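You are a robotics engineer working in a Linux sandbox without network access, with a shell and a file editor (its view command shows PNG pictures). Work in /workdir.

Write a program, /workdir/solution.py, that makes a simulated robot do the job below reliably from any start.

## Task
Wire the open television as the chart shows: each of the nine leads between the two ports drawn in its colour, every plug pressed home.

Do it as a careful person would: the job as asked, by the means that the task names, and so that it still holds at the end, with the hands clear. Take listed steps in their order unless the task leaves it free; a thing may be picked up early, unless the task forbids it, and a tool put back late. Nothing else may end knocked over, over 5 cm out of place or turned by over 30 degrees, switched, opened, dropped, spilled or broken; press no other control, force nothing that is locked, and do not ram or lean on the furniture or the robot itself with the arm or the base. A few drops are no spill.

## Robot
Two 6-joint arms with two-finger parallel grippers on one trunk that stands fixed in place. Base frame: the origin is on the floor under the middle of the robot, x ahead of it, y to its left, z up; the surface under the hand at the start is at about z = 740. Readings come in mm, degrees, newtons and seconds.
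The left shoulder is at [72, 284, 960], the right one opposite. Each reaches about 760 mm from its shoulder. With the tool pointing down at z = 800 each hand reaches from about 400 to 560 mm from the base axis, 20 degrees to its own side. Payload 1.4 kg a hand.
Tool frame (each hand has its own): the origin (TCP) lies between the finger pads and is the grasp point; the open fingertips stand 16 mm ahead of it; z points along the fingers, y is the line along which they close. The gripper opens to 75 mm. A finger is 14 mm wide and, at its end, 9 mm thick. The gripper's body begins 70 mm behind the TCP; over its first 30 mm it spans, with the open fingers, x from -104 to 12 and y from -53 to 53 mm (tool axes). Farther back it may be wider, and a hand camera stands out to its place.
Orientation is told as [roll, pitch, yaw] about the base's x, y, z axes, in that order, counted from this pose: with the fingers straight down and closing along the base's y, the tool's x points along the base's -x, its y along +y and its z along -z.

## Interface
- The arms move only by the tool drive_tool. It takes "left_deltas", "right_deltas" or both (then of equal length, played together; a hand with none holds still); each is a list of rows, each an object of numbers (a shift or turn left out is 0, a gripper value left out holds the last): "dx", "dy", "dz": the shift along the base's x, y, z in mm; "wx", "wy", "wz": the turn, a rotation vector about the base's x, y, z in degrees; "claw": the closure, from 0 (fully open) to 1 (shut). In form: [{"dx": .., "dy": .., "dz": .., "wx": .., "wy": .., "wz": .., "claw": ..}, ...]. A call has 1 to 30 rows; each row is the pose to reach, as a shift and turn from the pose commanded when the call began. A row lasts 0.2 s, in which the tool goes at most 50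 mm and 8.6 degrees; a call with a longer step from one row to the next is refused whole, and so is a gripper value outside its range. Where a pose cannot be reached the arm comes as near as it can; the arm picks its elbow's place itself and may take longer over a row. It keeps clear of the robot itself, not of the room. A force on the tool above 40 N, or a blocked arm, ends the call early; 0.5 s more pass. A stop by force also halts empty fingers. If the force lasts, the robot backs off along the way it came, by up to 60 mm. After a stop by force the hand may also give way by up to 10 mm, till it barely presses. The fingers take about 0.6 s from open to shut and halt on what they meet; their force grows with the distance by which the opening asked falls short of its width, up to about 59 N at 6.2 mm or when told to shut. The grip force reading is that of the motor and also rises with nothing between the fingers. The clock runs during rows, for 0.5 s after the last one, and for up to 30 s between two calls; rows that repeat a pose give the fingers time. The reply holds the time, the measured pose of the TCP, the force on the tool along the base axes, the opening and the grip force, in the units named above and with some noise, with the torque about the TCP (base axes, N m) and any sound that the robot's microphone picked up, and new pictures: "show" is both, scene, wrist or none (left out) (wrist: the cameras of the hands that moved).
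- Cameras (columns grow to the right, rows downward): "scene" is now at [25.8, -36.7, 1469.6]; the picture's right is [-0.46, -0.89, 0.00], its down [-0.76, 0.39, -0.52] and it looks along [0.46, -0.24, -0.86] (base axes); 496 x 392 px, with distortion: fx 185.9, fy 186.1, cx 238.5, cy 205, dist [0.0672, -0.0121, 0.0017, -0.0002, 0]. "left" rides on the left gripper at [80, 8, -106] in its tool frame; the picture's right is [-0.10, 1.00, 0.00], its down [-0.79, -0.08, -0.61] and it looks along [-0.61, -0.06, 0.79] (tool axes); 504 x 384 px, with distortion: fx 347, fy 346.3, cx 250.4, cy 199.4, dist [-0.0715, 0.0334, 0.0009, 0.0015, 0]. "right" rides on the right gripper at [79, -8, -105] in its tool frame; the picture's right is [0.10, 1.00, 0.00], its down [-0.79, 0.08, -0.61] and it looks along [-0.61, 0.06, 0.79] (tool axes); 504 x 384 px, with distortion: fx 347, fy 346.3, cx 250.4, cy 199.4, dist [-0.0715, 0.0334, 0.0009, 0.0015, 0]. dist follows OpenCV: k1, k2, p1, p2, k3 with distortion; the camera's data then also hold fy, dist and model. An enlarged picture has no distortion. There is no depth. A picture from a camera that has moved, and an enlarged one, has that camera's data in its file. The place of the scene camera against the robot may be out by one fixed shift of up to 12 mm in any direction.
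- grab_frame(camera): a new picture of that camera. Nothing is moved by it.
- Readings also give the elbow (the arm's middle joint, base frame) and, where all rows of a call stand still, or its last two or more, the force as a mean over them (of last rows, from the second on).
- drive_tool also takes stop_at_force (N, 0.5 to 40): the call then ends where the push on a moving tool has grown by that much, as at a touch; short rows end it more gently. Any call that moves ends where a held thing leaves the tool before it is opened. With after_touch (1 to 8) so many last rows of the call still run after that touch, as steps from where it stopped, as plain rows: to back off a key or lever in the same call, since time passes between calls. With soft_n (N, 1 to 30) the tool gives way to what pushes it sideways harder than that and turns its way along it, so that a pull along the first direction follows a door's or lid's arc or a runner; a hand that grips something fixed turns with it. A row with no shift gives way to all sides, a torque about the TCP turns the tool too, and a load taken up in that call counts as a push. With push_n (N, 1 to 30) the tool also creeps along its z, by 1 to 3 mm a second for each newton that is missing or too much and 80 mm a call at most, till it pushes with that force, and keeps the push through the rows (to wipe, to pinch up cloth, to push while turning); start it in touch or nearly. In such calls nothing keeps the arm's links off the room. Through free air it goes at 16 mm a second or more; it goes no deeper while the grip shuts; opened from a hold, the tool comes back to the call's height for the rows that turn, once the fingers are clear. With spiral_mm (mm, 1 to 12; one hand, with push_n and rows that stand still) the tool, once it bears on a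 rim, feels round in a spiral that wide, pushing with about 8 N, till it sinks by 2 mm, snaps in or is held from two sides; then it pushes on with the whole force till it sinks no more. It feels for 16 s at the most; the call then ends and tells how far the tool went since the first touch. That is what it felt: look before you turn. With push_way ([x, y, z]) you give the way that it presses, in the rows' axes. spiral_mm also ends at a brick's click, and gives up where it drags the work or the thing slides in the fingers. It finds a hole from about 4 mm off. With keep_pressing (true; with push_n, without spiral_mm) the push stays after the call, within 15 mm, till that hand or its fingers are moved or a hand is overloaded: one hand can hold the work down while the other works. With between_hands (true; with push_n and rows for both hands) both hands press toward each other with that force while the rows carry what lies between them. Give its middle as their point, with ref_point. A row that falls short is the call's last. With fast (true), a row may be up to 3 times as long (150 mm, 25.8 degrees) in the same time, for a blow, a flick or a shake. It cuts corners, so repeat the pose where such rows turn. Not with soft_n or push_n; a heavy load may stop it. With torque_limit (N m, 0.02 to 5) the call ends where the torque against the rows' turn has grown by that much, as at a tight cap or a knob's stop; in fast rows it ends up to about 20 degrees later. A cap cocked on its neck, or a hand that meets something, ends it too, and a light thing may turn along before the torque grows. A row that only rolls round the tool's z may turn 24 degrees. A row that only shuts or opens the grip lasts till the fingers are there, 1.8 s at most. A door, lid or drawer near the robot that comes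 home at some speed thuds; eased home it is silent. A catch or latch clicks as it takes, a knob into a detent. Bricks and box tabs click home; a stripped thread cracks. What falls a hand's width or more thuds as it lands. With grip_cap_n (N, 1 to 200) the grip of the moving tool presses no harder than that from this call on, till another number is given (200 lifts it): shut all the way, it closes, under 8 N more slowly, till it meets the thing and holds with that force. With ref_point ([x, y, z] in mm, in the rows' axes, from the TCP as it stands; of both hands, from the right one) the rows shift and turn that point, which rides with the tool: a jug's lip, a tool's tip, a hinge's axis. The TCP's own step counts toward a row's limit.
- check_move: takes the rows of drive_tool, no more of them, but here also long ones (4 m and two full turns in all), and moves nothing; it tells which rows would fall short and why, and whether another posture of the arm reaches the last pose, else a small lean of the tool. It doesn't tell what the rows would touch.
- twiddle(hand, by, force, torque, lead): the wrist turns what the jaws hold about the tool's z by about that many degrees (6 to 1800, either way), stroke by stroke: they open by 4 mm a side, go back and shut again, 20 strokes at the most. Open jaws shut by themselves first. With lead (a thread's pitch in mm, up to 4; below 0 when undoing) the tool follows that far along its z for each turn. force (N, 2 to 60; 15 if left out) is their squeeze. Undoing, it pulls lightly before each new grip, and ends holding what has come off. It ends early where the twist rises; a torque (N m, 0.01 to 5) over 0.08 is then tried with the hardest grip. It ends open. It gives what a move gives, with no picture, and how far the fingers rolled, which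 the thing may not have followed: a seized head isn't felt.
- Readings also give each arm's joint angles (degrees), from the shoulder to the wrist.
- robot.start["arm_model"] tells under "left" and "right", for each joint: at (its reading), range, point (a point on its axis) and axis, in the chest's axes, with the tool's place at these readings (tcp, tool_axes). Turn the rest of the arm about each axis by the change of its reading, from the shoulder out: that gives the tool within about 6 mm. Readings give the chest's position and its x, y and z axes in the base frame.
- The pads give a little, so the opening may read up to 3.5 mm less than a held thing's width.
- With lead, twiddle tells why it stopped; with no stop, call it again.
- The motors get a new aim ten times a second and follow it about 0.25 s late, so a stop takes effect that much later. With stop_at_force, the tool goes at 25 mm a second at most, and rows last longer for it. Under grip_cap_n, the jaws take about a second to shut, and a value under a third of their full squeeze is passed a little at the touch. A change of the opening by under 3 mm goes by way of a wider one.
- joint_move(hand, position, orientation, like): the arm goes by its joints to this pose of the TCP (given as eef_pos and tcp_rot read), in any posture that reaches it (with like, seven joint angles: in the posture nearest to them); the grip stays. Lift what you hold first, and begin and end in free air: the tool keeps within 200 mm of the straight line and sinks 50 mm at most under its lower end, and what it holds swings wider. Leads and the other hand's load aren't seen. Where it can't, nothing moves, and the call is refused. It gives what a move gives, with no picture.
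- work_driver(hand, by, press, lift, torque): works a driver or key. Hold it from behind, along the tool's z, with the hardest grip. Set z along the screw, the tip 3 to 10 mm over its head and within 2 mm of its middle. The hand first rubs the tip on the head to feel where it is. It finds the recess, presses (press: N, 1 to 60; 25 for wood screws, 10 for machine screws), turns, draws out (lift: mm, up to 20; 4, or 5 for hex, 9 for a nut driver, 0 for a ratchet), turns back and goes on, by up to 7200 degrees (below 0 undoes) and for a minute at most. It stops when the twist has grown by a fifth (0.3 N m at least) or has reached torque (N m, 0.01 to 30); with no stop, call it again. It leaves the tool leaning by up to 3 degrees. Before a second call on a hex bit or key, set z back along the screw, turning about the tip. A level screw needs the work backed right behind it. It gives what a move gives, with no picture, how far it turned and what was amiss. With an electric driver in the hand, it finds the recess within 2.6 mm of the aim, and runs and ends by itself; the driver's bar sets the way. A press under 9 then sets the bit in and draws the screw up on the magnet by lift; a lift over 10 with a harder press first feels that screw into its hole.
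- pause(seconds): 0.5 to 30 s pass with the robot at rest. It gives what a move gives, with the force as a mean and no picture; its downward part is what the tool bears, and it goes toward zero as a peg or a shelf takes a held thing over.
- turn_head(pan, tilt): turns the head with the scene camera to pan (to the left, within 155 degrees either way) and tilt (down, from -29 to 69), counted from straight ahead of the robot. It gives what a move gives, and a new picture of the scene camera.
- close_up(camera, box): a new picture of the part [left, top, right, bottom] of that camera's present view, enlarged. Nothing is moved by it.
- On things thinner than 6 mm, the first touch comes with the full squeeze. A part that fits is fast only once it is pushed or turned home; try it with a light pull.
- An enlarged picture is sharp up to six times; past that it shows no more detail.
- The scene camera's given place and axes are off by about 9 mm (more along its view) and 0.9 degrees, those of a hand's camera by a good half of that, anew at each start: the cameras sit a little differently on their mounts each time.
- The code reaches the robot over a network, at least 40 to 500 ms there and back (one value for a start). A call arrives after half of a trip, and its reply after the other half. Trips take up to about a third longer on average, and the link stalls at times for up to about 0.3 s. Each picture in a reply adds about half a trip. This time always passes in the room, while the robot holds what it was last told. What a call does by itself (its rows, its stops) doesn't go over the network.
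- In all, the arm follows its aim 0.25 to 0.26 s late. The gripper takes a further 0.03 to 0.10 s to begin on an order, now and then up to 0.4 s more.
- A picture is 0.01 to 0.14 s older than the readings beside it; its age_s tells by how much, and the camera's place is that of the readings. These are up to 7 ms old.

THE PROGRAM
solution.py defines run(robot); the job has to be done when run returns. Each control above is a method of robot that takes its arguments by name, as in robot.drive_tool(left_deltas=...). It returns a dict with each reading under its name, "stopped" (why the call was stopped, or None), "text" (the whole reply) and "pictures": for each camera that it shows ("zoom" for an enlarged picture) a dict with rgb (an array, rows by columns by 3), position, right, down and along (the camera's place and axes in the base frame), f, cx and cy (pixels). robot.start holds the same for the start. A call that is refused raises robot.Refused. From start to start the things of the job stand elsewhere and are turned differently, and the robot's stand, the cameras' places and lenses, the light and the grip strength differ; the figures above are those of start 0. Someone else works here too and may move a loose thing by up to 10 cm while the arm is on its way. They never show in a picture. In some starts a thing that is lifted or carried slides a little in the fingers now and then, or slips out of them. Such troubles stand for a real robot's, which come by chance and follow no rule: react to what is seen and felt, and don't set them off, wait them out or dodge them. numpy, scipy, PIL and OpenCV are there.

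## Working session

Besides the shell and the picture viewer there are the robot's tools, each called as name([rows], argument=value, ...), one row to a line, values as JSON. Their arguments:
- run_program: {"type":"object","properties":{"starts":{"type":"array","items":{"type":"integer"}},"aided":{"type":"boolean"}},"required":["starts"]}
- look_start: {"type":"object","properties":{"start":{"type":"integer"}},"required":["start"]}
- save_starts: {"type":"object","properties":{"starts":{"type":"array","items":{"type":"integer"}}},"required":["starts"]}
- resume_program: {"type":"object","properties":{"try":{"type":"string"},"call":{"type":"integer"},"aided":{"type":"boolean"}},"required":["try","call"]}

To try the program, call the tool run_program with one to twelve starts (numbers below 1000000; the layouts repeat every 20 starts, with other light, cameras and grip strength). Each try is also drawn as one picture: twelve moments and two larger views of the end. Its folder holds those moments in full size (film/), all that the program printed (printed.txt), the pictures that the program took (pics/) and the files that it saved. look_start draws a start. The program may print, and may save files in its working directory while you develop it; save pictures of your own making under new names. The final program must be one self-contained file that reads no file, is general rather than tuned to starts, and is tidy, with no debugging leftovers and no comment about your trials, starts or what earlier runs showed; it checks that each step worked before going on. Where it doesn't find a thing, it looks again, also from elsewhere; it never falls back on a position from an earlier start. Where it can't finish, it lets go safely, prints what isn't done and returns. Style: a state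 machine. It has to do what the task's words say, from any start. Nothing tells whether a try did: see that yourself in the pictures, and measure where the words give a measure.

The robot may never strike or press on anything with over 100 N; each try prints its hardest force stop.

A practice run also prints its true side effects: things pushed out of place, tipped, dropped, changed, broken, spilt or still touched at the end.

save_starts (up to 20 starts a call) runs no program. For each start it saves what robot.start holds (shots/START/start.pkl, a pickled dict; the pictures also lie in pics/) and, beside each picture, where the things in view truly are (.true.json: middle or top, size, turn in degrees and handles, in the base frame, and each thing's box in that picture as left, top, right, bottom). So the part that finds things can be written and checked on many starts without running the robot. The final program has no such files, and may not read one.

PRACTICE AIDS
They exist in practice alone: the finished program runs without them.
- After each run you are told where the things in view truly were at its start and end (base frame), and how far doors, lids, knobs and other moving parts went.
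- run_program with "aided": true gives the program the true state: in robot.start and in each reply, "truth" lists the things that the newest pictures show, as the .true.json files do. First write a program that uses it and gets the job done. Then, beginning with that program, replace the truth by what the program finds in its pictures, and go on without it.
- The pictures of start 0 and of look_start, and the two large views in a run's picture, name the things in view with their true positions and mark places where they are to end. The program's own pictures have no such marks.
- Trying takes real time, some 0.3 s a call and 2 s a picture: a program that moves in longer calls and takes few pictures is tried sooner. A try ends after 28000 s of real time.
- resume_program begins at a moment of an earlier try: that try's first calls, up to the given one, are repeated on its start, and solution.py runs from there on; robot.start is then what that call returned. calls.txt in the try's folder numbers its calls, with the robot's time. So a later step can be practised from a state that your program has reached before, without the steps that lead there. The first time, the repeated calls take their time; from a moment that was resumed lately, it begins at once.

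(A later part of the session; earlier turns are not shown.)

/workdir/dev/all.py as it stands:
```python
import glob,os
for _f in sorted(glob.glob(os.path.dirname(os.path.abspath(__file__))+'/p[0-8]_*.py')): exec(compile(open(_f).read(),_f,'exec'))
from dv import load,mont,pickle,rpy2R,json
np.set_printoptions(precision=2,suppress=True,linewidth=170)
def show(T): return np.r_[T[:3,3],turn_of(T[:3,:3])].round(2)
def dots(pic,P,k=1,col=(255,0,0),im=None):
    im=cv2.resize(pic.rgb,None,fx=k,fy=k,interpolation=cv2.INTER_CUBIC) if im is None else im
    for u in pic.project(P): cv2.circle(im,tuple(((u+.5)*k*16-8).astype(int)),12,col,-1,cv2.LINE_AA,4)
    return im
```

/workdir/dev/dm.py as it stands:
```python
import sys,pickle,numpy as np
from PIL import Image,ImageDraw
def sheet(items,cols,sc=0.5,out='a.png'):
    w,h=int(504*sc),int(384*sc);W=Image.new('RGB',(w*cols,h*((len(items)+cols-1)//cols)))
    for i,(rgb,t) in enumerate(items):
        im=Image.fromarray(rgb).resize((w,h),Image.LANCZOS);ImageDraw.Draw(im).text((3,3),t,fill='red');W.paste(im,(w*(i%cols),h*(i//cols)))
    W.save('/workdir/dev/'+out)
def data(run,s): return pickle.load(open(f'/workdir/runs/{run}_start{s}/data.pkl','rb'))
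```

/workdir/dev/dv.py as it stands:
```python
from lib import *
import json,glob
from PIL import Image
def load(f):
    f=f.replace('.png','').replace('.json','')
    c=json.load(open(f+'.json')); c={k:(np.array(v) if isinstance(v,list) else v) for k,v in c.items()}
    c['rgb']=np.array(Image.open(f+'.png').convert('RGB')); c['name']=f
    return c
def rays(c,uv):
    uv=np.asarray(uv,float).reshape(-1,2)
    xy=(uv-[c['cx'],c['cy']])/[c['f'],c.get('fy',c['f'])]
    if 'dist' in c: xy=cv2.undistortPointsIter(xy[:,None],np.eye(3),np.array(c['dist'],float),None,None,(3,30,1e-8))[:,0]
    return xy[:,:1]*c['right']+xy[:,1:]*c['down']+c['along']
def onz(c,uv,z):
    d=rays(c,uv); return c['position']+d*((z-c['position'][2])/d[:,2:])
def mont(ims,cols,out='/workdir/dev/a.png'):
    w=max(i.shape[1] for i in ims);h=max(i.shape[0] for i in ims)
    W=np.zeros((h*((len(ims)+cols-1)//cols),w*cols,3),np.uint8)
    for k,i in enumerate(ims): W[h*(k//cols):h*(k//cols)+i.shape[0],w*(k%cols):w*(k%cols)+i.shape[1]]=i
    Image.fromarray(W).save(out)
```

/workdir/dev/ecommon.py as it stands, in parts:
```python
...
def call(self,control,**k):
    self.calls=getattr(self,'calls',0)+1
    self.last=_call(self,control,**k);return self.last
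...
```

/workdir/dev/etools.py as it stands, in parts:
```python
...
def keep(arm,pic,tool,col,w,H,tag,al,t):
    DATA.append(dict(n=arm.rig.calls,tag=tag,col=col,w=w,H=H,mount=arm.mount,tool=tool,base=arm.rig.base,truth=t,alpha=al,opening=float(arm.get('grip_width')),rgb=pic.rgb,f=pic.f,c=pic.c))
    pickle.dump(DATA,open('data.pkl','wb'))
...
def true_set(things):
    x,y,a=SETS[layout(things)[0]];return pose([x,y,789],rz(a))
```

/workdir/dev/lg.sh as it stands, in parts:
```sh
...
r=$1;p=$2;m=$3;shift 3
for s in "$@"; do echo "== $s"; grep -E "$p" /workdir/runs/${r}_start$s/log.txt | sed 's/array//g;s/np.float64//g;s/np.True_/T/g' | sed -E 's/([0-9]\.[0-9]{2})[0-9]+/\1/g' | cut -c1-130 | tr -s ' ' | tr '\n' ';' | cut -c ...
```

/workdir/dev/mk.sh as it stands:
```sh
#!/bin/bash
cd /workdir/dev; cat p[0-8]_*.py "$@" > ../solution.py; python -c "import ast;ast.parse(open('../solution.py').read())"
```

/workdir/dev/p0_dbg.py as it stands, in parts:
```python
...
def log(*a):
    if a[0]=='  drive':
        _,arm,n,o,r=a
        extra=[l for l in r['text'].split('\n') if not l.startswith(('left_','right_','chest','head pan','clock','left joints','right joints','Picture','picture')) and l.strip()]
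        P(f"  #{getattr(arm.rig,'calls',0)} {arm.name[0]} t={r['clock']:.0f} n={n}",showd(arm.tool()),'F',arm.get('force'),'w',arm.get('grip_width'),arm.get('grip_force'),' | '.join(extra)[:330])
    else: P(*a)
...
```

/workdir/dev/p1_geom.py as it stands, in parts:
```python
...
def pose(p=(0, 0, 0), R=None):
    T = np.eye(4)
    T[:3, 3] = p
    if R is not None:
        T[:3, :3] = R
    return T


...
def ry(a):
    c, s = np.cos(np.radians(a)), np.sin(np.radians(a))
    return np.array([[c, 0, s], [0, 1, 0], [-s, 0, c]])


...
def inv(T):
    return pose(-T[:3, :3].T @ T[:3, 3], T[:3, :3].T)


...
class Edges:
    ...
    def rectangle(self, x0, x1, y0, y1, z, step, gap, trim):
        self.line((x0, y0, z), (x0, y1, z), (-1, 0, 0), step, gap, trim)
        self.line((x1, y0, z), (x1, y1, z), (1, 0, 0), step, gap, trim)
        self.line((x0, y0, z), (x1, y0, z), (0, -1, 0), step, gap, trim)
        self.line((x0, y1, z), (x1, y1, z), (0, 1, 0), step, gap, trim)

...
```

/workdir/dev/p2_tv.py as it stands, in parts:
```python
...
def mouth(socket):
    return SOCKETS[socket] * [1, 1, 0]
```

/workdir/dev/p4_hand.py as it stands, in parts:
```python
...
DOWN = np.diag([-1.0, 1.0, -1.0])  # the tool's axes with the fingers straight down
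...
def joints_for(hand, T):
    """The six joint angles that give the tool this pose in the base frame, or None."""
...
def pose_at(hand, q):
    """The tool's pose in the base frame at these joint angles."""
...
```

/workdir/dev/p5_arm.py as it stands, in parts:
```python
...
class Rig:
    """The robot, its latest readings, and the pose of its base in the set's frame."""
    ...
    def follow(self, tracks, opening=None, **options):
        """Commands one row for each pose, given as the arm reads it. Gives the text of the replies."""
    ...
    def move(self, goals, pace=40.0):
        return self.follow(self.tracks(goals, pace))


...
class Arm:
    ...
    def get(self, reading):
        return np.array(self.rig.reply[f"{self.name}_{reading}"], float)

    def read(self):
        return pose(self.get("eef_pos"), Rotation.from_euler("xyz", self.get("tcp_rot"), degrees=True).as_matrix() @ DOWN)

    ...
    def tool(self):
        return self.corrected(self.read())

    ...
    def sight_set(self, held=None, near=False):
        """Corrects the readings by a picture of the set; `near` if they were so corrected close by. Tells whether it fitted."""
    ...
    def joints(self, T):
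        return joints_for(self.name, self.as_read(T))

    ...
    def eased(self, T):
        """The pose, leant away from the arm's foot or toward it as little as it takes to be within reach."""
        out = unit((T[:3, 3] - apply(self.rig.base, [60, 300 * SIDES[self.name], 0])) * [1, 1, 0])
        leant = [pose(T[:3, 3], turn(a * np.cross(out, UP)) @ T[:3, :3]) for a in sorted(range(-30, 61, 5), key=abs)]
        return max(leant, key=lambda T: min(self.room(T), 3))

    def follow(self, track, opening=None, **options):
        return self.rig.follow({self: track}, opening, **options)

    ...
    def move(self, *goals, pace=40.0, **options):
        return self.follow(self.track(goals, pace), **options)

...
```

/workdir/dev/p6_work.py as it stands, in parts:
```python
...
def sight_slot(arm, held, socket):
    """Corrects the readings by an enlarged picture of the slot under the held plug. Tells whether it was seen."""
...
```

View /workdir/start0/pics/000_scene.png

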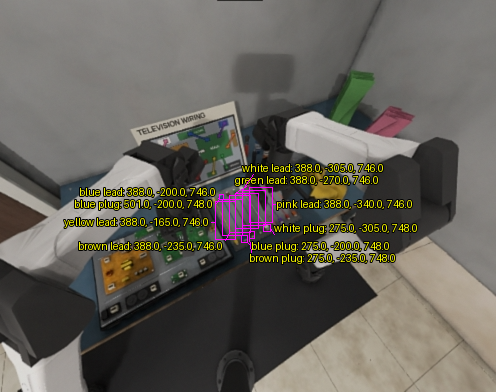

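```bash
cd /workdir/dev; for s in 0 11; do echo == $s; grep -E 'PUT|hover|down|spiral|TAKEN|slot|left|put room|heard' ../runs/037_start$s/log.txt | sed 's/array//g;s/np.float64//g' | cut -c1-260; done
```

```text
== 0
TAKEN stand 16.8 18.0 H [ 5.7 -1.  27.3  1.2 19.2 -1.9] [([50, -48, -7], -179.0, 10), ([46, -208, 14], -179.0, 54)]
put room 33.6774336483841 angle 19.22460807790841
   slot [-0.2 -0.1 -0.2] 1.0
hover [-0.6 -1.1  2.5] [([125, 179, 13], -88.0, 10), ([178, 40, 108], -151.0, 26)]
down [ 0.9 -1.5  0.8] False [([127, 178, 10], -88.0, 10), ([177, 41, 107], -151.0, 26)]
  #55 l t=120 n=3 [117.9 172.8  27.1  -3.3 -26.9   0.7] F [-0.8 -1.4  9.9] w 16.8 58.9 the left tool went since the first touch: [-0.7, -0.1, -1.2]
spiral [ 4.7 -2.7 -0.1] False [([129, 177, 10], -88.0, 18), ([177, 41, 107], -151.0, 26)]
PUT white 10 False
left [([126, 181, 10], -128.0, 34), ([179, 40, 107], -151.0, 27)]
TAKEN hand 16.7 18.0 H [ 8.9  1.7 29.1  0.1 22.9 -1.6] [([127, 194, 8], -163.0, 80), ([159, 107, 93], -149.0, 24)]
put room 33.97667354382639 angle 22.922568445833054
   slot [-0.3  0.4 -0.4] 1.0
hover [-0.5  1.   2.1] [([103, 197, -8], -102.0, 90), ([120, 105, 13], -87.0, 2)]
down [ 0.5  0.2 -0.8] False [([103, 197, -8], -102.0, 90), ([120, 104, 9], -87.0, 2)]
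  #96 l t=183 n=3 [120.5  98.1  23.4  -0.2 -23.6  -0.4] F [0.2 0.  0.2] w 16.3 58.6 the left tool went since the first touch: [-0.3, 0.1, -5.7] | heard: snap | stopped in row 3 (left hand): it sank and bears again, or is held from two sides; the commanded pose
spiral [-0.1 -0.1 -6.8] True [([103, 197, -8], -102.0, 90), ([120, 104, 3], -88.0, 2)]
PUT white 9 True
left [([103, 198, -8], -102.0, 90), ([120, 104, 3], -88.0, 1)]
TAKEN stand 9.6 11.0 H [ 2.3  0.6 30.1 -0.1  9.2  0.1] [([50, -48, -7], -177.0, 12), ([48, -206, 7], -178.0, 55)]
put room 20.288034154690187 angle 9.18167492497826
   slot [ 0.4 -0.9  0.4] 0.94
hover [ 0.4 -2.   3.1] [([-12, 91, 17], -90.0, 0), ([47, -36, 92], -150.0, 26)]
down [ 1.8 -3.8 -3.5] False [([-10, 90, 10], -90.0, 1), ([47, -35, 91], -150.0, 27)]
  #154 l t=299 n=3 [ -4.6  76.   26.   -2.6 -10.6  -0.2] F [-0.7 -0.6 10. ] w 9.6 58.4 the left tool went since the first touch: [0.3, 0.0, -0.2]
spiral [ 3.2 -4.8 -3.6] False [([-9, 89, 10], -90.0, 3), ([47, -35, 91], -150.0, 29)]
PUT yellow 1 False
left [([-5, 116, 2], -140.0, 41), ([47, -34, 91], -150.0, 30)]
TAKEN hand 9.8 11.0 H [ 8.3 -0.3 29.9  0.  25.  -0.1] [([-17, 162, -8], -151.0, 44), ([24, 25, 88], -149.0, 29)]
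put room 12.217292560320328 angle 25.008898314635893
   slot [-0.3 -0.6 -0.3] 0.97
hover [-0.2 -0.5  2.5] [([-74, 92, -88], -85.0, 4), ([60, 61, 15], -90.0, 1)]
down [ 1.8 -0.6 -3.2] False [([-73, 93, -88], -81.0, 4), ([62, 60, 10], -89.0, 1)]
  #195 l t=360 n=3 [ 66.7  52.1  21.4  -0.1 -25.4  -0.1] F [ 1.6 -1.2  0.5] w 9.8 58.7 the left tool went since the first touch: [-0.1, 0.6, -5.6] | heard: snap | stopped in row 3 (left hand): it sank and bears again, or is held from two sides; the commanded p
spiral [ 2.   0.5 -9.3] True [([-73, 91, -90], -76.0, 6), ([62, 61, 3], -89.0, 1)]
PUT yellow 5 True
left [([-73, 91, -91], -76.0, 6), ([62, 61, 3], -90.0, 1)]
== 11
TAKEN stand 16.5 18.0 H [ 3.5  1.6 31.9  1.2 20.7  1.3] [([68, -61, -7], -173.0, 10), ([80, -221, 6], 180.0, 56)]
put room 57.05436835798423 angle 20.722328430985787
   slot [ 0.  -0.1  0. ] 1.0
hover [-0.   0.1  3.7] [([120, 173, 20], -91.0, 8), ([167, 43, 93], -166.0, 35)]
down [ 1.  -2.  -4.9] False [([121, 171, 11], -91.0, 8), ([167, 44, 92], -166.0, 35)]
  #58 l t=141 n=3 [115.8 170.6  23.2  -3.1 -28.6   2.2] F [ 0.8 -1.2  8.6] w 16.5 57.8 the left tool went since the first touch: [-0.2, -0.7, -1.3]
spiral [ 5.5 -3.4 -5.2] False [([123, 170, 9], -89.0, 17), ([166, 44, 92], -166.0, 35)]
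PUT white 10 False
  #62 l t=145 n=1 [ 98.1 181.5   8.4  -0.4 -25.3   1.2] F [0.3 0.1 1.5] w 33.1 0.5 stops so far: 1, the hardest at 40 N | stopped in row 1 (left hand): the force on the tool passed its limit at 40 N (the readings are from after the stop); the commanded pose is
left [([124, 172, 10], -101.0, 12), ([166, 44, 92], -166.0, 35)]
TAKEN hand 16.6 18.0 H [ 8.1  0.4 29.  -0.1 24.6 -0.3] [([120, 176, 8], -100.0, 37), ([149, 97, 92], -165.0, 35)]
put room 55.77893168321427 angle 24.566089612637818
   slot [-0.1  0.2 -0.1] 1.0
hover [-0.3 -0.5  2.6] [([89, 172, -8], -80.0, 90), ([129, 96, 13], -90.0, 2)]
down [ 0.4 -1.8  0.4] False [([89, 172, -8], -80.0, 90), ([131, 96, 10], -90.0, 2)]
  #97 l t=222 n=3 [117.2  95.   27.9  -6.3 -35.1   3.6] F [ 0.9 -1.2  9.8] w 16.4 58.0 the left tool went since the first touch: [0.5, -0.2, -1.4] | stops so far: 1, the hardest at 40 N
spiral [ 7.5 -3.9  0.9] False [([89, 173, -8], -80.0, 90), ([135, 95, 10], -88.0, 11)]
PUT white 9 False
left [([89, 189, -5], -109.0, 104), ([70, 121, -7], 84.0, 101)]
TAKEN stand 9.9 11.0 H [ 5.4  0.1 30.8  0.4 15.3  0.4] [([79, -82, -13], 177.0, 72), ([77, -220, 2], -180.0, 56)]
put room 18.38746964828472 angle 15.340244997934448
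   slot [ 0.4 -0.8  0.4] 0.81
hover [ 0.8 -2.   4.2] [([6, 74, 12], -91.0, 74), ([53, -44, 83], -151.0, 27)]
down [ 2.5 -4.1 -3.8] False [([8, 73, 5], -91.0, 74), ([53, -44, 83], -151.0, 27)]
  #158 l t=361 n=3 [ -5.4  74.8  23.   -4.9 -20.9   1.8] F [ 2.2 -2.2 10.4] w 9.9 58.2 the left tool went since the first touch: [1.4, 0.2, -1.3] | stops so far: 1, the hardest at 40 N
spiral [ 7.7 -5.8 -6.7] False [([12, 71, 2], -89.0, 80), ([53, -43, 82], -151.0, 28)]
PUT yellow 1 False
left [([25, 74, -13], -142.0, 83), ([53, -42, 82], -151.0, 34)]
TAKEN hand 9.7 11.0 H [ 7.2  0.7 29.5 -0.5 25.2 -0.7] [([26, 78, -9], -135.0, 104), ([38, 12, 89], -150.0, 33)]
put room 30.391870224391276 angle 25.220107164046855
   slot [0.1 0.4 0.1] 0.88
hover [ 0.1 -0.1  3.5] [([25, 98, -10], -76.0, 100), ([73, 49, 16], -90.0, 1)]
down [ 1.1 -1.3 -2.1] False [([25, 98, -10], -75.0, 99), ([74, 48, 10], -90.0, 1)]
  #198 l t=432 n=3 [ 63.9  50.1  21.1   0.7 -26.   -0.6] F [ 0.6 -1.   1.1] w 9.7 58.1 the left tool went since the first touch: [-0.1, 0.6, -6.2] | heard: snap | stops so far: 1, the hardest at 40 N | stopped in row 3 (left hand): it sank and bears again, or 
spiral [ 1.2  0.1 -8.7] True [([25, 98, -10], -74.0, 98), ([74, 49, 3], -90.0, 1)]
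PUT yellow 5 True
left [([25, 100, -12], -61.0, 90), ([74, 49, 3], -90.0, 1)]
```

View /workdir/runs/037_start11/film.png

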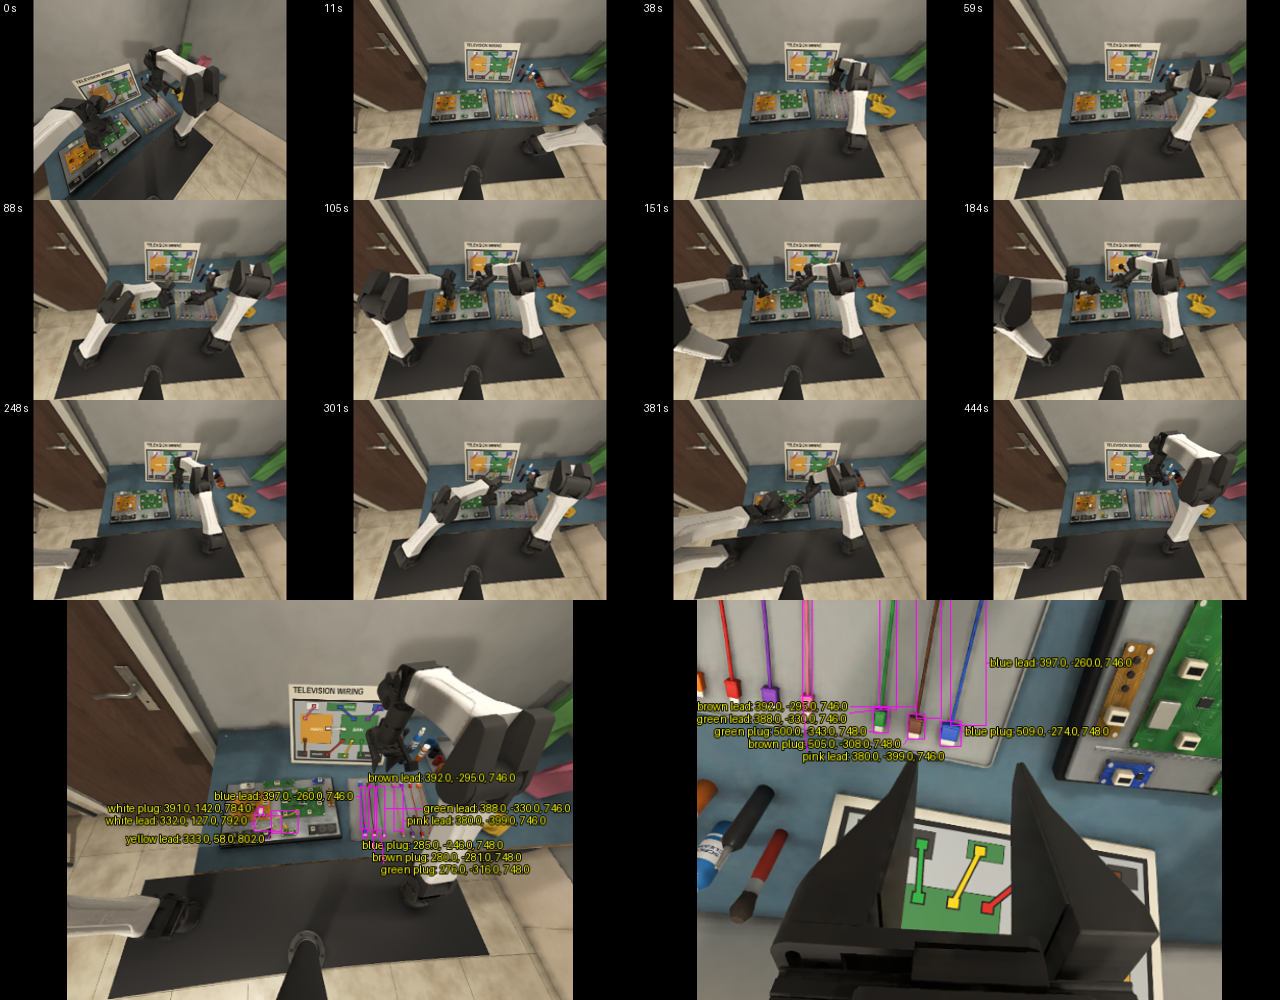

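```bash
cd /workdir/dev; cat > e27.py <<'E'
def run(robot):
    rig=Rig(robot);A,B=rig.arms['left'],rig.arms['right'];things=robot.start['truth']
    rig.base=inv(true_set(things));B.move(B.eased(pose([100,-400,200],DOWN)))
    rec=[]
    def go(qs,tag,**k):
        A.follow([pose_at('left',q) for q in qs])
        rec.append(dict(tag=tag,aim=qs[-1],read=A.read(),q=A.get('joint angles'),F=A.get('force'),M=A.get('torque'),t=rig.reply['clock'],**k));pickle.dump(rec,open('data.pkl','wb'))
    rng=np.random.default_rng(1)
    for sock,lean in ((5,-25),(13,-25),(2,-10)):
        G=pose(mouth(sock)+[0,0,45],ry(lean)@DOWN)
        A.move(pose([0,0,40])@G,G,opening=30);A.sight_set()
        q0=A.joints(G);down=A.joints(pose([0,0,-5])@G)-q0;s=np.where(abs(down)>0.02,np.sign(down),1);log('down',down.round(3).tolist())
        go([q0-1.5*s]*2,'start',sock=sock)
        for k in list(np.arange(-1.35,0.61,.15))+list(np.arange(.45,-.91,-.15)): go([q0+k*s],'sweep',k=k,sock=sock)
        rig.call('pause',seconds=4);go([q0-0.9*s],'wait',sock=sock)
        for k in range(8):
            d=rng.uniform(-1.5,1.5,3)*(k>1);q=A.joints(pose(d+[0,0,-12])@G)
            go([q-1.2*s,q-1.2*s,q-0.5*s,q,q] if k%2 else [q-1.2*s,q-1.2*s,q],'approach',d=d,sock=sock)
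            sight_slot(A,pose([0,0,-30]),sock);rec[-1]['seen']=A.tool();rec[-1]['goal']=pose(d+[0,0,-12])@G
            if k==0: keep=A.shift.copy(),A.tilt.copy()
            A.shift,A.tilt=keep[0].copy(),keep[1].copy()
        if sock==5:
            G=pose([36,60,-18+16],ry(-15)@DOWN);A.move(pose([0,0,40])@G,pose([0,0,8])@G,opening=0)
            for d in ([0,0,0],[0,0,-5],[0,0,-10],[0,0,-20],[0,0,-30],[6,0,-30],[-6,0,-30],[0,6,-30],[0,-6,-30],[0,0,-30],[0,0,-10]):
                q=A.joints(pose(d)@G);go([q]*4,'press',d=d,sock=sock);A.sight_set(near=True);rec[-1]['seen']=A.tool();A.shift,A.tilt=keep[0].copy(),keep[1].copy();rec[-1]['tool']=A.tool()
            A.move(pose([0,0,60])@G,opening=30)
    pickle.dump(rec,open('data.pkl','wb'))
E
./mk.sh ecommon.py etools.py e27.py
```

```text
(no output)
```

run_program(starts=[0,11,19], aided=true)

```text
start 0: the program ran to its end; ended at 148 s after 160 calls; force stops 0; side effects: none; picture: runs/038_start0/film.png
truly, at the start (base frame, mm): yellow lead middle [388.0, -165.0, 746.0]; yellow plug middle [275.0, -165.0, 748.0], turned -90.0 degrees; yellow plug middle [501.0, -165.0, 748.0], turned -90.0 degrees; blue lead middle [388.0, -200.0, 746.0]; blue plug middle [275.0, -200.0, 748.0], turned -90.0 degrees; blue plug middle [501.0, -200.0, 748.0], turned -90.0 degrees; brown lead middle [388.0, -235.0, 746.0]; brown plug middle [275.0, -235.0, 748.0], turned -90.0 degrees; brown plug middle [501.0, -235.0, 748.0], turned -90.0 degrees; green lead middle [388.0, -270.0, 746.0]; green plug middle [275.0, -270.0, 748.0], turned -90.0 degrees; green plug middle [501.0, -270.0, 748.0], turned -90.0 degrees; white lead middle [388.0, -305.0, 746.0]; white plug middle [275.0, -305.0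, 748.0], turned -90.0 degrees; white plug middle [501.0, -305.0, 748.0], turned -90.0 degrees; pink lead middle [388.0, -340.0, 746.0]
truly, at the end (base frame, mm): yellow lead middle [388.0, -165.0, 746.0]; yellow plug middle [501.0, -165.0, 748.0], turned -90.0 degrees; blue lead middle [388.0, -200.0, 746.0]; blue plug middle [275.0, -200.0, 748.0], turned -90.0 degrees; blue plug middle [501.0, -200.0, 748.0], turned -90.0 degrees; brown lead middle [388.0, -235.0, 746.0]; brown plug middle [275.0, -235.0, 748.0], turned -90.0 degrees; brown plug middle [501.0, -235.0, 748.0], turned -90.0 degrees; green lead middle [388.0, -270.0, 746.0]; green plug middle [501.0, -270.0, 748.0], turned -90.0 degrees; white lead middle [388.0, -305.0, 746.0]; white plug middle [275.0, -305.0, 748.0], turned -90.0 degrees; white plug middle [501.0, -305.0, 748.0], turned -90.0 degrees; pink lead middle [388.0, -340.0, 746.0]; pink plug middle [501.0, -340.0, 748.0], turned -90.0 degrees; purple lead middle [388.0, -375.0, 746.0]

start 11: the program ran to its end; ended at 189 s after 160 calls; force stops 0; side effects: none; picture: runs/038_start11/film.png
truly, at the start (base frame, mm): yellow lead middle [401.0, -225.0, 746.0]; yellow plug middle [289.0, -212.0, 748.0], turned -97.0 degrees; yellow plug middle [513.0, -239.0, 748.0], turned -97.0 degrees; blue lead middle [397.0, -260.0, 746.0]; blue plug middle [284.0, -246.0, 748.0], turned -97.0 degrees; blue plug middle [509.0, -274.0, 748.0], turned -97.0 degrees; brown lead middle [392.0, -295.0, 746.0]; brown plug middle [280.0, -281.0, 748.0], turned -97.0 degrees; brown plug middle [505.0, -308.0, 748.0], turned -97.0 degrees; green lead middle [388.0, -329.0, 746.0]; green plug middle [276.0, -316.0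, 748.0], turned -97.0 degrees; green plug middle [500.0, -343.0, 748.0], turned -97.0 degrees; white lead middle [384.0, -364.0, 746.0]; white plug middle [272.0, -351.0, 748.0], turned -97.0 degrees; white plug middle [496.0, -378.0, 748.0], turned -97.0 degrees; pink lead middle [380.0, -399.0, 746.0]
truly, at the end (base frame, mm): yellow lead middle [401.0, -225.0, 746.0]; yellow plug middle [513.0, -239.0, 748.0], turned -97.0 degrees; blue lead middle [397.0, -260.0, 746.0]; blue plug middle [284.0, -246.0, 748.0], turned -97.0 degrees; blue plug middle [509.0, -274.0, 748.0], turned -97.0 degrees; brown lead middle [392.0, -295.0, 746.0]; brown plug middle [280.0, -281.0, 748.0], turned -97.0 degrees; brown plug middle [505.0, -308.0, 748.0], turned -97.0 degrees; green lead middle [388.0, -329.0, 746.0]; green plug middle [500.0, -343.0, 748.0], turned -97.0 degrees; white lead middle [384.0, -364.0, 746.0]; white plug middle [272.0, -351.0, 748.0], turned -97.0 degrees; white plug middle [496.0, -378.0, 748.0], turned -97.0 degrees; pink lead middle [380.0, -399.0, 746.0]; pink plug middle [492.0, -413.0, 748.0], turned -97.0 degrees; purple lead middle [376.0, -434.0, 746.0]

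start 19: the program ran to its end; ended at 143 s after 160 calls; force stops 0; side effects: none; picture: runs/038_start19/film.png
truly, at the start (base frame, mm): yellow lead middle [338.0, -115.0, 746.0]; yellow plug middle [225.0, -115.0, 748.0], turned -90.0 degrees; yellow plug middle [451.0, -115.0, 748.0], turned -90.0 degrees; blue lead middle [338.0, -150.0, 746.0]; blue plug middle [225.0, -150.0, 748.0], turned -90.0 degrees; blue plug middle [451.0, -150.0, 748.0], turned -90.0 degrees; brown lead middle [338.0, -185.0, 746.0]; brown plug middle [225.0, -185.0, 748.0], turned -90.0 degrees; brown plug middle [451.0, -185.0, 748.0], turned -90.0 degrees; green lead middle [338.0, -220.0, 746.0]; green plug middle [225.0, -220.0, 748.0], turned -90.0 degrees; green plug middle [451.0, -220.0, 748.0], turned -90.0 degrees; white lead middle [338.0, -255.0, 746.0]; white plug middle [225.0, -255.0, 748.0], turned -90.0 degrees; white plug middle [451.0, -255.0, 748.0], turned -90.0 degrees; pink lead middle [338.0, -290.0, 746.0]
truly, at the end (base frame, mm): yellow lead middle [338.0, -115.0, 746.0]; yellow plug middle [225.0, -115.0, 748.0], turned -90.0 degrees; yellow plug middle [451.0, -115.0, 748.0], turned -90.0 degrees; blue lead middle [338.0, -150.0, 746.0]; blue plug middle [225.0, -150.0, 748.0], turned -90.0 degrees; blue plug middle [451.0, -150.0, 748.0], turned -90.0 degrees; brown lead middle [338.0, -185.0, 746.0]; brown plug middle [225.0, -185.0, 748.0], turned -90.0 degrees; brown plug middle [451.0, -185.0, 748.0], turned -90.0 degrees; green lead middle [338.0, -220.0, 746.0]; green plug middle [225.0, -220.0, 748.0], turned -90.0 degrees; green plug middle [451.0, -220.0, 748.0], turned -90.0 degrees; white lead middle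 [338.0, -255.0, 746.0]; white plug middle [225.0, -255.0, 748.0], turned -90.0 degrees; white plug middle [451.0, -255.0, 748.0], turned -90.0 degrees; pink lead middle [338.0, -290.0, 746.0]
```

```bash
cd /workdir/dev; cat > t3.py <<'E'
from all import *
from dm import data
import matplotlib;matplotlib.use('Agg');import matplotlib.pyplot as plt
fig,ax=plt.subplots(3,6,figsize=(16,8))
for r,s in enumerate((0,11,19)):
    D=data('038',s)
    for sock in (5,13,2):
        d=[x for x in D if x['sock']==sock and x['tag'] in('start','sweep','wait')]
        aim=np.array([x['aim'] for x in d]);q=np.array([joints_for('left',x['read']) for x in d]);m=aim.mean(0)
        for j in range(6): ax[r,j].plot(aim[:,j]-m[j],q[:,j]-m[j],'.-');ax[r,j].grid(True)
plt.tight_layout();plt.savefig('a.png',dpi=80)
E
python t3.py 2>&1 | tail -3; grep down ../runs/038_start0/log.txt
```

```text
    import matplotlib;matplotlib.use('Agg');import matplotlib.pyplot as plt
    ^^^^^^^^^^^^^^^^^
ModuleNotFoundError: No module named 'matplotlib'
down [0.0, 0.581, 0.501, -1.082, 0.0, 0.0]
down [0.0, 0.479, 0.488, -0.966, 0.0, 0.0]
down [0.0, 0.746, 0.606, -1.353, 0.0, 0.0]
```

```bash
cd /workdir/dev; cat > plot.py <<'E'
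import numpy as np,cv2
COLS=[(255,0,0),(0,150,0),(0,0,255),(200,120,0),(160,0,200),(0,160,160)]
def panel(series,w=260,h=240,title=''):
    im=np.full((h,w,3),255,np.uint8);X=np.concatenate([s[0] for s in series]);Y=np.concatenate([s[1] for s in series])
    x0,x1,y0,y1=X.min(),X.max()+1e-9,Y.min(),Y.max()+1e-9
    for k,(x,y) in enumerate(series):
        p=np.c_[10+(np.array(x)-x0)/(x1-x0)*(w-20),h-20-(np.array(y)-y0)/(y1-y0)*(h-40)].astype(np.int32)
        cv2.polylines(im,[p],False,COLS[k%6],1,cv2.LINE_AA)
        for u in p: cv2.circle(im,tuple(map(int,u)),2,COLS[k%6],-1)
    cv2.putText(im,f'{title} y {y0:.2f}..{y1:.2f}',(2,12),0,0.4,(0,0,0));cv2.putText(im,f'x {x0:.2f}..{x1:.2f}',(2,h-4),0,0.4,(0,0,0));cv2.rectangle(im,(0,0),(w-1,h-1),(0,0,0))
    return im
def save(rows,name='/workdir/dev/a.png'): cv2.imwrite(name,np.vstack([np.hstack(r) for r in rows])[...,::-1])
E
cat > t3.py <<'E'
from all import *
from dm import data
from plot import *
rows=[]
for r,s in enumerate((0,11,19)):
    D=data('038',s);ser=[[] for j in range(6)]
    for sock in (5,13,2):
        d=[x for x in D if x['sock']==sock and x['tag'] in('start','sweep','wait')]
        aim=np.array([x['aim'] for x in d]);q=np.array([joints_for('left',x['read']) for x in d]);m=aim[10]
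        for j in range(6): ser[j].append((aim[:,j]-m[j],q[:,j]-m[j]))
    rows.append([panel(x,title=f'J{j+1}') for j,x in enumerate(ser)])
save(rows)
for s in (0,11,19):
  D=data('038',s)
  for sock in (5,13,2):
    d=[x for x in D if x['sock']==sock and x['tag']=='approach']
    e=np.array([x['read'][:3,3]-pose_at('left',x['aim'])[:3,3] for x in d]);t=np.array([x['seen'][:3,3]-x['goal'][:3,3] for x in d])
    print(s,sock,'read-aim',e.mean(0),e.std(0),'seen-goal',t.mean(0),t.std(0),'dt',np.diff([x['t'] for x in d]).mean().round(1))
E
python t3.py
```

```text
0 5 read-aim [1.39 0.51 3.2 ] [0.86 0.87 1.41] seen-goal [1.61 0.63 3.42] [0.83 1.01 1.37] dt 1.7
0 13 read-aim [ 0.86  2.96 -7.43] [0.82 0.91 1.21] seen-goal [ 1.09  2.89 -7.43] [0.78 0.95 1.21] dt 1.7
0 2 read-aim [-0.1   1.29 -9.89] [0.8  0.6  0.69] seen-goal [ 0.16  1.58 -9.76] [0.8  0.65 0.84] dt 1.7
11 5 read-aim [ 1.48 -0.04  3.63] [0.79 0.57 0.85] seen-goal [1.47 0.15 3.62] [0.64 1.15 0.72] dt 2.3
11 13 read-aim [1.39 1.34 3.56] [0.8  0.88 1.72] seen-goal [1.36 1.37 3.56] [0.81 0.87 1.72] dt 2.2
11 2 read-aim [ 1.3  -0.27  2.04] [0.41 0.51 0.77] seen-goal [1.32 0.15 2.04] [0.37 0.74 0.73] dt 2.3
19 5 read-aim [1.34 0.12 2.07] [0.76 0.5  0.57] seen-goal [1.35 0.07 2.07] [0.74 0.52 0.57] dt 1.6
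19 13 read-aim [ 0.42 -0.39  0.75] [0.61 0.89 0.67] seen-goal [ 0.4  -0.4   0.75] [0.6  0.89 0.67] dt 1.6
19 2 read-aim [-0.03 -0.21 -0.97] [0.39 0.55 0.64] seen-goal [-0.22 -0.05 -1.13] [0.49 0.54 0.8 ] dt 1.6
```

View /workdir/dev/a.png

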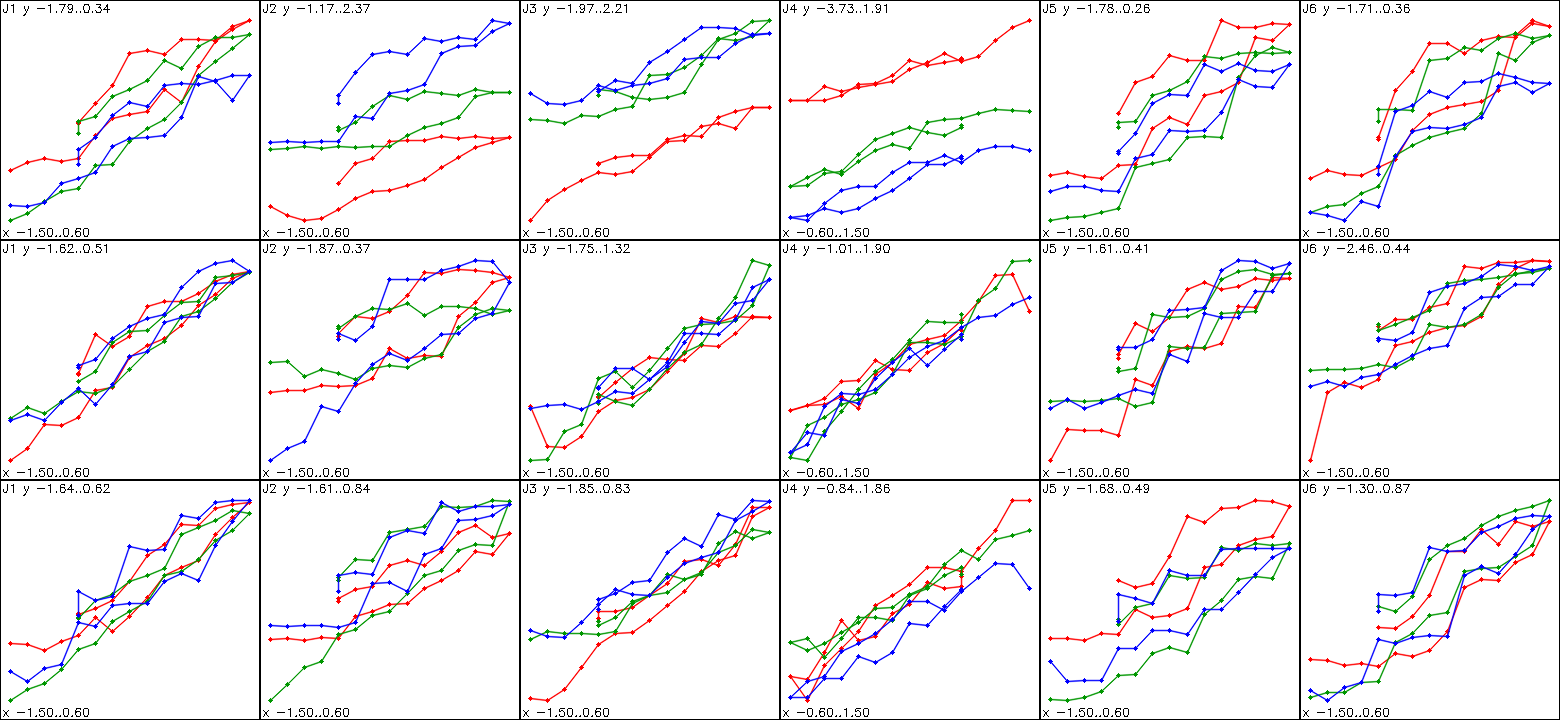

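```bash
cd /workdir/dev; cat > t3.py <<'E'
from all import *
from dm import data
from plot import *
D=data('038',19)
d=[x for x in D if x['sock']==5 and x['tag'] in('start','sweep','wait')]
m=d[10]['aim'];G=pose_at('left',m)
for x in d: print(x.get('k',9).__round__(2),x['q'],joints_for('left',x['read'])-x['aim'],x['read'][:3,3]-pose_at('left',x['aim'])[:3,3],x['F'])
print(m)
for s in (0,19):
  for x in data('038',s):
    if x['tag']=='press': print(x['d'],joints_for('left',x['read'])-x['aim'],x['F'],x['M'],show(x['tool']@inv(pose(R=DOWN))),(x['seen']-x['tool'])[:3,3])
E
python t3.py; grep -E 'stop|reach' ../runs/038_start0/log.txt | cut -c1-250| head -3
```

```text
9 [ 39.1   5.9   0.  131.3  22.9 105.5  38.5] [ 0.51  0.63 -0.33  0.36  0.49  0.64] [-1.17 -1.19 -1.81] [ 0.7 -1.6 -1.4]
-1.35 [ 39.1   5.9   0.  131.3  22.9 105.5  38.5] [ 0.35  0.49 -0.5   0.51  0.34  0.48] [-0.35 -1.19 -0.55] [ 0.1 -0.6 -0.3]
-1.2 [ 39.    6.    0.  131.4  22.4 105.5  38.5] [ 0.12  0.32 -0.5   0.25  0.17  0.27] [ 1.17 -1.39  0.5 ] [ 0.2 -1.3  2. ]
-1.05 [ 39.1   5.9   0.  131.8  22.1 105.6  38.5] [ 0.08  0.2  -0.37  0.15  0.09  0.15] [ 1.   -1.1   0.56] [-0.1 -0.7  0.1]
-0.9 [ 39.2   5.9   0.  132.1  21.8 105.5  38.5] [-0.01  0.04 -0.2  -0.01 -0.07 -0.04] [ 0.93 -0.91  0.7 ] [-0.1  0.3 -0.1]
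-0.75 [ 39.4   6.2   0.  132.2  21.9 105.8  38.6] [ 0.05  0.16 -0.2   0.21  0.05 -0.05] [ 0.06 -0.13 -0.05] [-0.8  2.8 -0.8]
-0.6 [ 39.3   6.3   0.  132.2  21.9 105.7  38.6] [-0.26  0.08 -0.34  0.34 -0.18 -0.23] [0.99 0.44 0.79] [-0.6  0.2  1.9]
-0.45 [ 39.4   6.3   0.  132.4  21.7 105.8  38.7] [-0.25  0.   -0.33  0.27 -0.31 -0.32] [ 1.03 -0.09  1.12] [0.8 0.1 1.9]
-0.3 [ 39.7   6.3   0.  132.6  21.5 105.8  38.8] [-0.17 -0.13 -0.28  0.27 -0.39 -0.25] [ 0.67 -0.63  1.55] [0.8 0.  1.8]
-0.15 [ 39.9   6.6   0.  132.7  21.4 106.2  39.3] [-0.08 -0.09 -0.25  0.28 -0.09  0.07] [ 0.61 -0.38  1.28] [0.4 0.5 0.9]
-0.0 [ 39.9   6.7   0.  133.   21.  106.2  39.4] [-0.13 -0.14 -0.12  0.09 -0.21  0.01] [ 0.65 -0.43  1.1 ] [0.9 0.1 0.9]
0.15 [ 40.    6.7   0.  133.2  20.8 106.5  39.4] [-0.21 -0.17 -0.12  0.01 -0.15 -0.16] [ 1.3  -0.09  1.32] [ 1.9 -0.2  0.9]
0.3 [ 40.3   7.    0.  133.3  20.5 106.5  39.6] [-0.06 -0.09 -0.2  -0.08 -0.24 -0.11] [ 1.25 -1.46  1.33] [0.7 1.2 1.7]
0.45 [ 40.5   7.    0.  133.7  20.2 106.6  39.7] [-0.02 -0.28  0.16 -0.39 -0.36 -0.17] [ 0.3  -1.33  0.84] [1.  0.1 0.9]
0.6 [ 40.7   7.3   0.  133.8  20.5 106.9  40.1] [-0.   -0.17  0.13  0.08 -0.18  0.03] [-0.95  0.09  0.14] [-0.2  1.5  0.9]
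0.45 [ 40.7   7.3   0.  133.7  20.5 107.   40.1] [ 0.12 -0.07  0.28 -0.11  0.02  0.13] [-1.3   0.27 -0.76] [-0.2 -0.2  0.8]
0.3 [ 40.6   7.3   0.  133.4  20.8 107.   40. ] [ 0.23  0.23 -0.06  0.1   0.19  0.34] [-0.75 -0.46 -0.87] [-0.3  0.3  0. ]
0.15 [ 40.5   7.3   0.  133.1  21.2 107.   39.9] [ 0.19  0.29 -0.2   0.38  0.26  0.24] [-0.8   0.21 -0.78] [-0.6  0.4 -1.4]
0.0 [ 40.4   7.    0.  133.2  21.  106.8  40. ] [ 0.34  0.21  0.03 -0.03  0.39  0.55] [-0.75 -0.63 -1.  ] [-0.6 -0.8 -0.1]
-0.15 [ 40.2   6.9   0.  133.1  21.  106.8  39.8] [ 0.28  0.19  0.16 -0.13  0.4   0.47] [-0.89  0.02 -1.42] [-1.3  0.6 -1.2]
-0.3 [ 40.2   6.9   0.  132.9  21.3 106.8  39.7] [0.3  0.4  0.02 0.02 0.61 0.61] [-0.63  0.37 -1.85] [-1.5  0.1 -0.6]
-0.45 [ 39.8   6.9   0.  132.7  21.4 106.3  39.2] [ 0.16  0.49 -0.   -0.01  0.32  0.28] [-0.67  0.51 -2.28] [-0.7 -0.9 -0.7]
-0.6 [ 39.6   6.6   0.  132.5  21.7 106.1  39. ] [ 0.09  0.38 -0.01  0.14  0.19  0.21] [-1.01  0.74 -1.91] [ 0.9 -2.8 -1.3]
-0.75 [ 39.5   6.5   0.  132.5  21.7 106.1  38.9] [ 0.15  0.49  0.09 -0.08  0.29  0.23] [-0.94  0.67 -2.65] [-0.1 -0.6 -0.1]
-0.9 [ 39.4   6.4   0.  132.5  21.7 106.1  38.9] [ 0.23  0.53  0.24 -0.2   0.51  0.39] [-1.27  1.09 -3.4 ] [-0.9 -0.1 -1.2]
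9 [ 39.4   6.4   0.  132.5  21.7 106.1  38.9] [ 0.24  0.49  0.15 -0.07  0.51  0.39] [-1.17  0.99 -2.9 ] [ 0.2 -0.1 -0.3]
[ 40.1    6.81 133.12  21.01 106.49  39.42]
[0, 0, 0] [ 0.27 -0.15  0.33 -0.45  0.29  0.05] [-1.6  1.1 -0.3] [ 0.03 -0.04 -0.02] [ 35.34  59.48  -2.16  -0.11 -15.38  -0.16] [ 0.26 -2.47  1.05]
[0, 0, -5] [ 0.23 -0.85  0.02  0.57  0.3   0.1 ] [-0.4 -0.7  3.3] [0.02 0.03 0.03] [ 35.56  59.66  -2.36  -0.09 -15.38  -0.07] [ 0.07 -2.64  1.21]
[0, 0, -10] [ 0.23 -1.55 -0.26  1.56  0.3   0.1 ] [-2.   1.7  6.5] [0.06 0.06 0.04] [ 35.56  59.66  -2.66  -0.09 -15.38  -0.07] [ 0.15 -2.57  1.51]
[0, 0, -20] [ 0.23 -3.13 -0.77  3.65  0.3   0.11] [-0.9  1.6  7.5] [0.04 0.03 0.02] [ 35.46  59.77  -2.56  -0.09 -15.38  -0.07] [ 0.12 -2.74  1.33]
[0, 0, -30] [ 0.22 -4.74 -1.25  5.72  0.3   0.09] [-0.8  1.   8.2] [0.07 0.02 0.02] [ 35.56  59.76  -2.46  -0.09 -15.38  -0.07] [ 0.14 -2.73  1.34]
[6, 0, -30] [ 1.03 -5.25 -0.35  5.52  0.48  0.9 ] [-1.6  2.8  8.1] [0.06 0.06 0.05] [ 35.56  59.76  -2.46  -0.09 -15.38  -0.07] [ 0.14 -2.73  1.34]
[-6, 0, -30] [-0.61 -4.23 -2.12  5.91  0.12 -0.73] [-1.3  1.4  7.8] [0.05 0.05 0.02] [ 35.56  59.76  -2.46  -0.09 -15.38  -0.07] [ 0.15 -2.72  1.34]
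[0, 6, -30] [ 0.8  -3.96 -2.63  6.46  0.43  0.68] [-2.2  1.3  7.4] [0.07 0.02 0.05] [ 35.56  59.76  -2.46  -0.09 -15.38  -0.07] [ 0.18 -2.72  1.33]
[0, -6, -30] [-0.35 -5.53  0.16  4.98  0.18 -0.47] [-1.8  1.6  6.4] [0.08 0.02 0.04] [ 35.56  59.76  -2.46  -0.09 -15.38  -0.07] [ 0.14 -2.73  1.34]
[0, 0, -30] [ 0.22 -4.74 -1.25  5.72  0.3   0.09] [-1.2  1.4  8. ] [0.07 0.07 0.01] [ 35.56  59.76  -2.46  -0.09 -15.38  -0.07] [ 0.18 -2.73  1.34]
[0, 0, -10] [ 0.22 -1.6  -0.25  1.59  0.3   0.09] [-2.3  1.5  7.5] [0.06 0.06 0.  ] [ 35.56  59.76  -2.46  -0.09 -15.38  -0.07] [ 0.18 -2.73  1.33]
[0, 0, 0] [-0.07 -0.5   0.36 -0.37  0.34 -0.35] [ 0.3 -0.7 -0.1] [ 0.    0.01 -0.01] [ 37.16  60.98  -0.9   -0.03 -15.6   -0.2 ] [0. 0. 0.]
[0, 0, -5] [-0.04 -0.49  0.51 -0.39  0.35 -0.29] [-0.5 -0.8 -0.6] [0.   0.02 0.01] [ 36.28  61.61  -6.4    0.07 -15.5   -0.19] [0. 0. 0.]
[0, 0, -10] [-0.06 -1.48  0.2   0.92  0.35 -0.31] [-0.4 -0.3  1. ] [ 0.03 -0.02  0.02] [ 36.29  61.71  -6.4    0.07 -15.5   -0.19] [0. 0. 0.]
[0, 0, -20] [-0.06 -3.49 -0.38  3.51  0.35 -0.31] [ 0.  -0.7  1.1] [ 0.08 -0.03  0.02] [ 36.29  61.71  -6.5    0.07 -15.5   -0.19] [0. 0. 0.]
[0, 0, -30] [-0.06 -5.61 -0.87  6.11  0.35 -0.31] [-0.8 -0.5  1.4] [0.03 0.   0.  ] [ 36.29  61.71  -6.5    0.07 -15.5   -0.19] [0. 0. 0.]
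[6, 0, -30] [ 0.77 -6.28  0.21  5.84  0.51  0.51] [-0.6 -0.9  1.5] [ 0.03 -0.01  0.03] [ 36.29  61.71  -6.5    0.07 -15.5   -0.19] [0. 0. 0.]
[-6, 0, -30] [-0.91 -4.95 -1.92  6.36  0.18 -1.16] [0.3 0.4 1.8] [ 0.03 -0.02 -0.03] [ 36.29  61.71  -6.5    0.07 -15.5   -0.19] [0. 0. 0.]
[0, 6, -30] [ 0.91 -4.99 -1.89  6.68  0.54  0.65] [-0.6  0.4  1.7] [0.03 0.02 0.01] [ 36.29  61.71  -6.5    0.07 -15.5   -0.19] [0. 0. 0.]
[0, -6, -30] [-0.99 -6.24  0.18  5.53  0.17 -1.24] [-0.4 -0.3  1.7] [0.04 0.   0.  ] [ 36.29  61.71  -6.5    0.07 -15.5   -0.19] [0. 0. 0.]
[0, 0, -30] [-0.06 -5.61 -0.87  6.11  0.35 -0.31] [-0.4  0.   1.7] [ 0.02 -0.02  0.04] [ 36.29  61.71  -6.5    0.07 -15.5   -0.19] [0. 0. 0.]
[0, 0, -10] [-0.06 -1.46  0.21  0.89  0.35 -0.31] [-0.4 -1.   2. ] [ 0.   -0.03  0.02] [ 36.29  61.71  -6.5    0.07 -15.5   -0.19] [0. 0. 0.]
  #54 l t=53 n=4 [ 35.5  59.8  -2.6  -0.1 -15.4  -0.1] F [-0.9  1.6  7.5] w 0.1 45.0 left hand out of reach, approached as far as the arm can: row 1 (row 1: the arm would meet the robot's body; short by 8.0 mm and 0.0 degrees)
  #56 l t=54 n=4 [ 35.6  59.8  -2.5  -0.1 -15.4  -0.1] F [-0.8  1.   8.2] w 0.1 45.2 left hand out of reach, approached as far as the arm can: row 1 (row 1: the arm would meet the robot's body; short by 30.0 mm and 0.0 degrees)
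  #58 l t=55 n=4 [ 35.6  59.8  -2.5  -0.1 -15.4  -0.1] F [-1.6  2.8  8.1] w 0.1 45.7 left hand out of reach, approached as far as the arm can: row 1 (row 1: the arm would meet the robot's body; short by 30.0 mm and 0.0 degrees)
```

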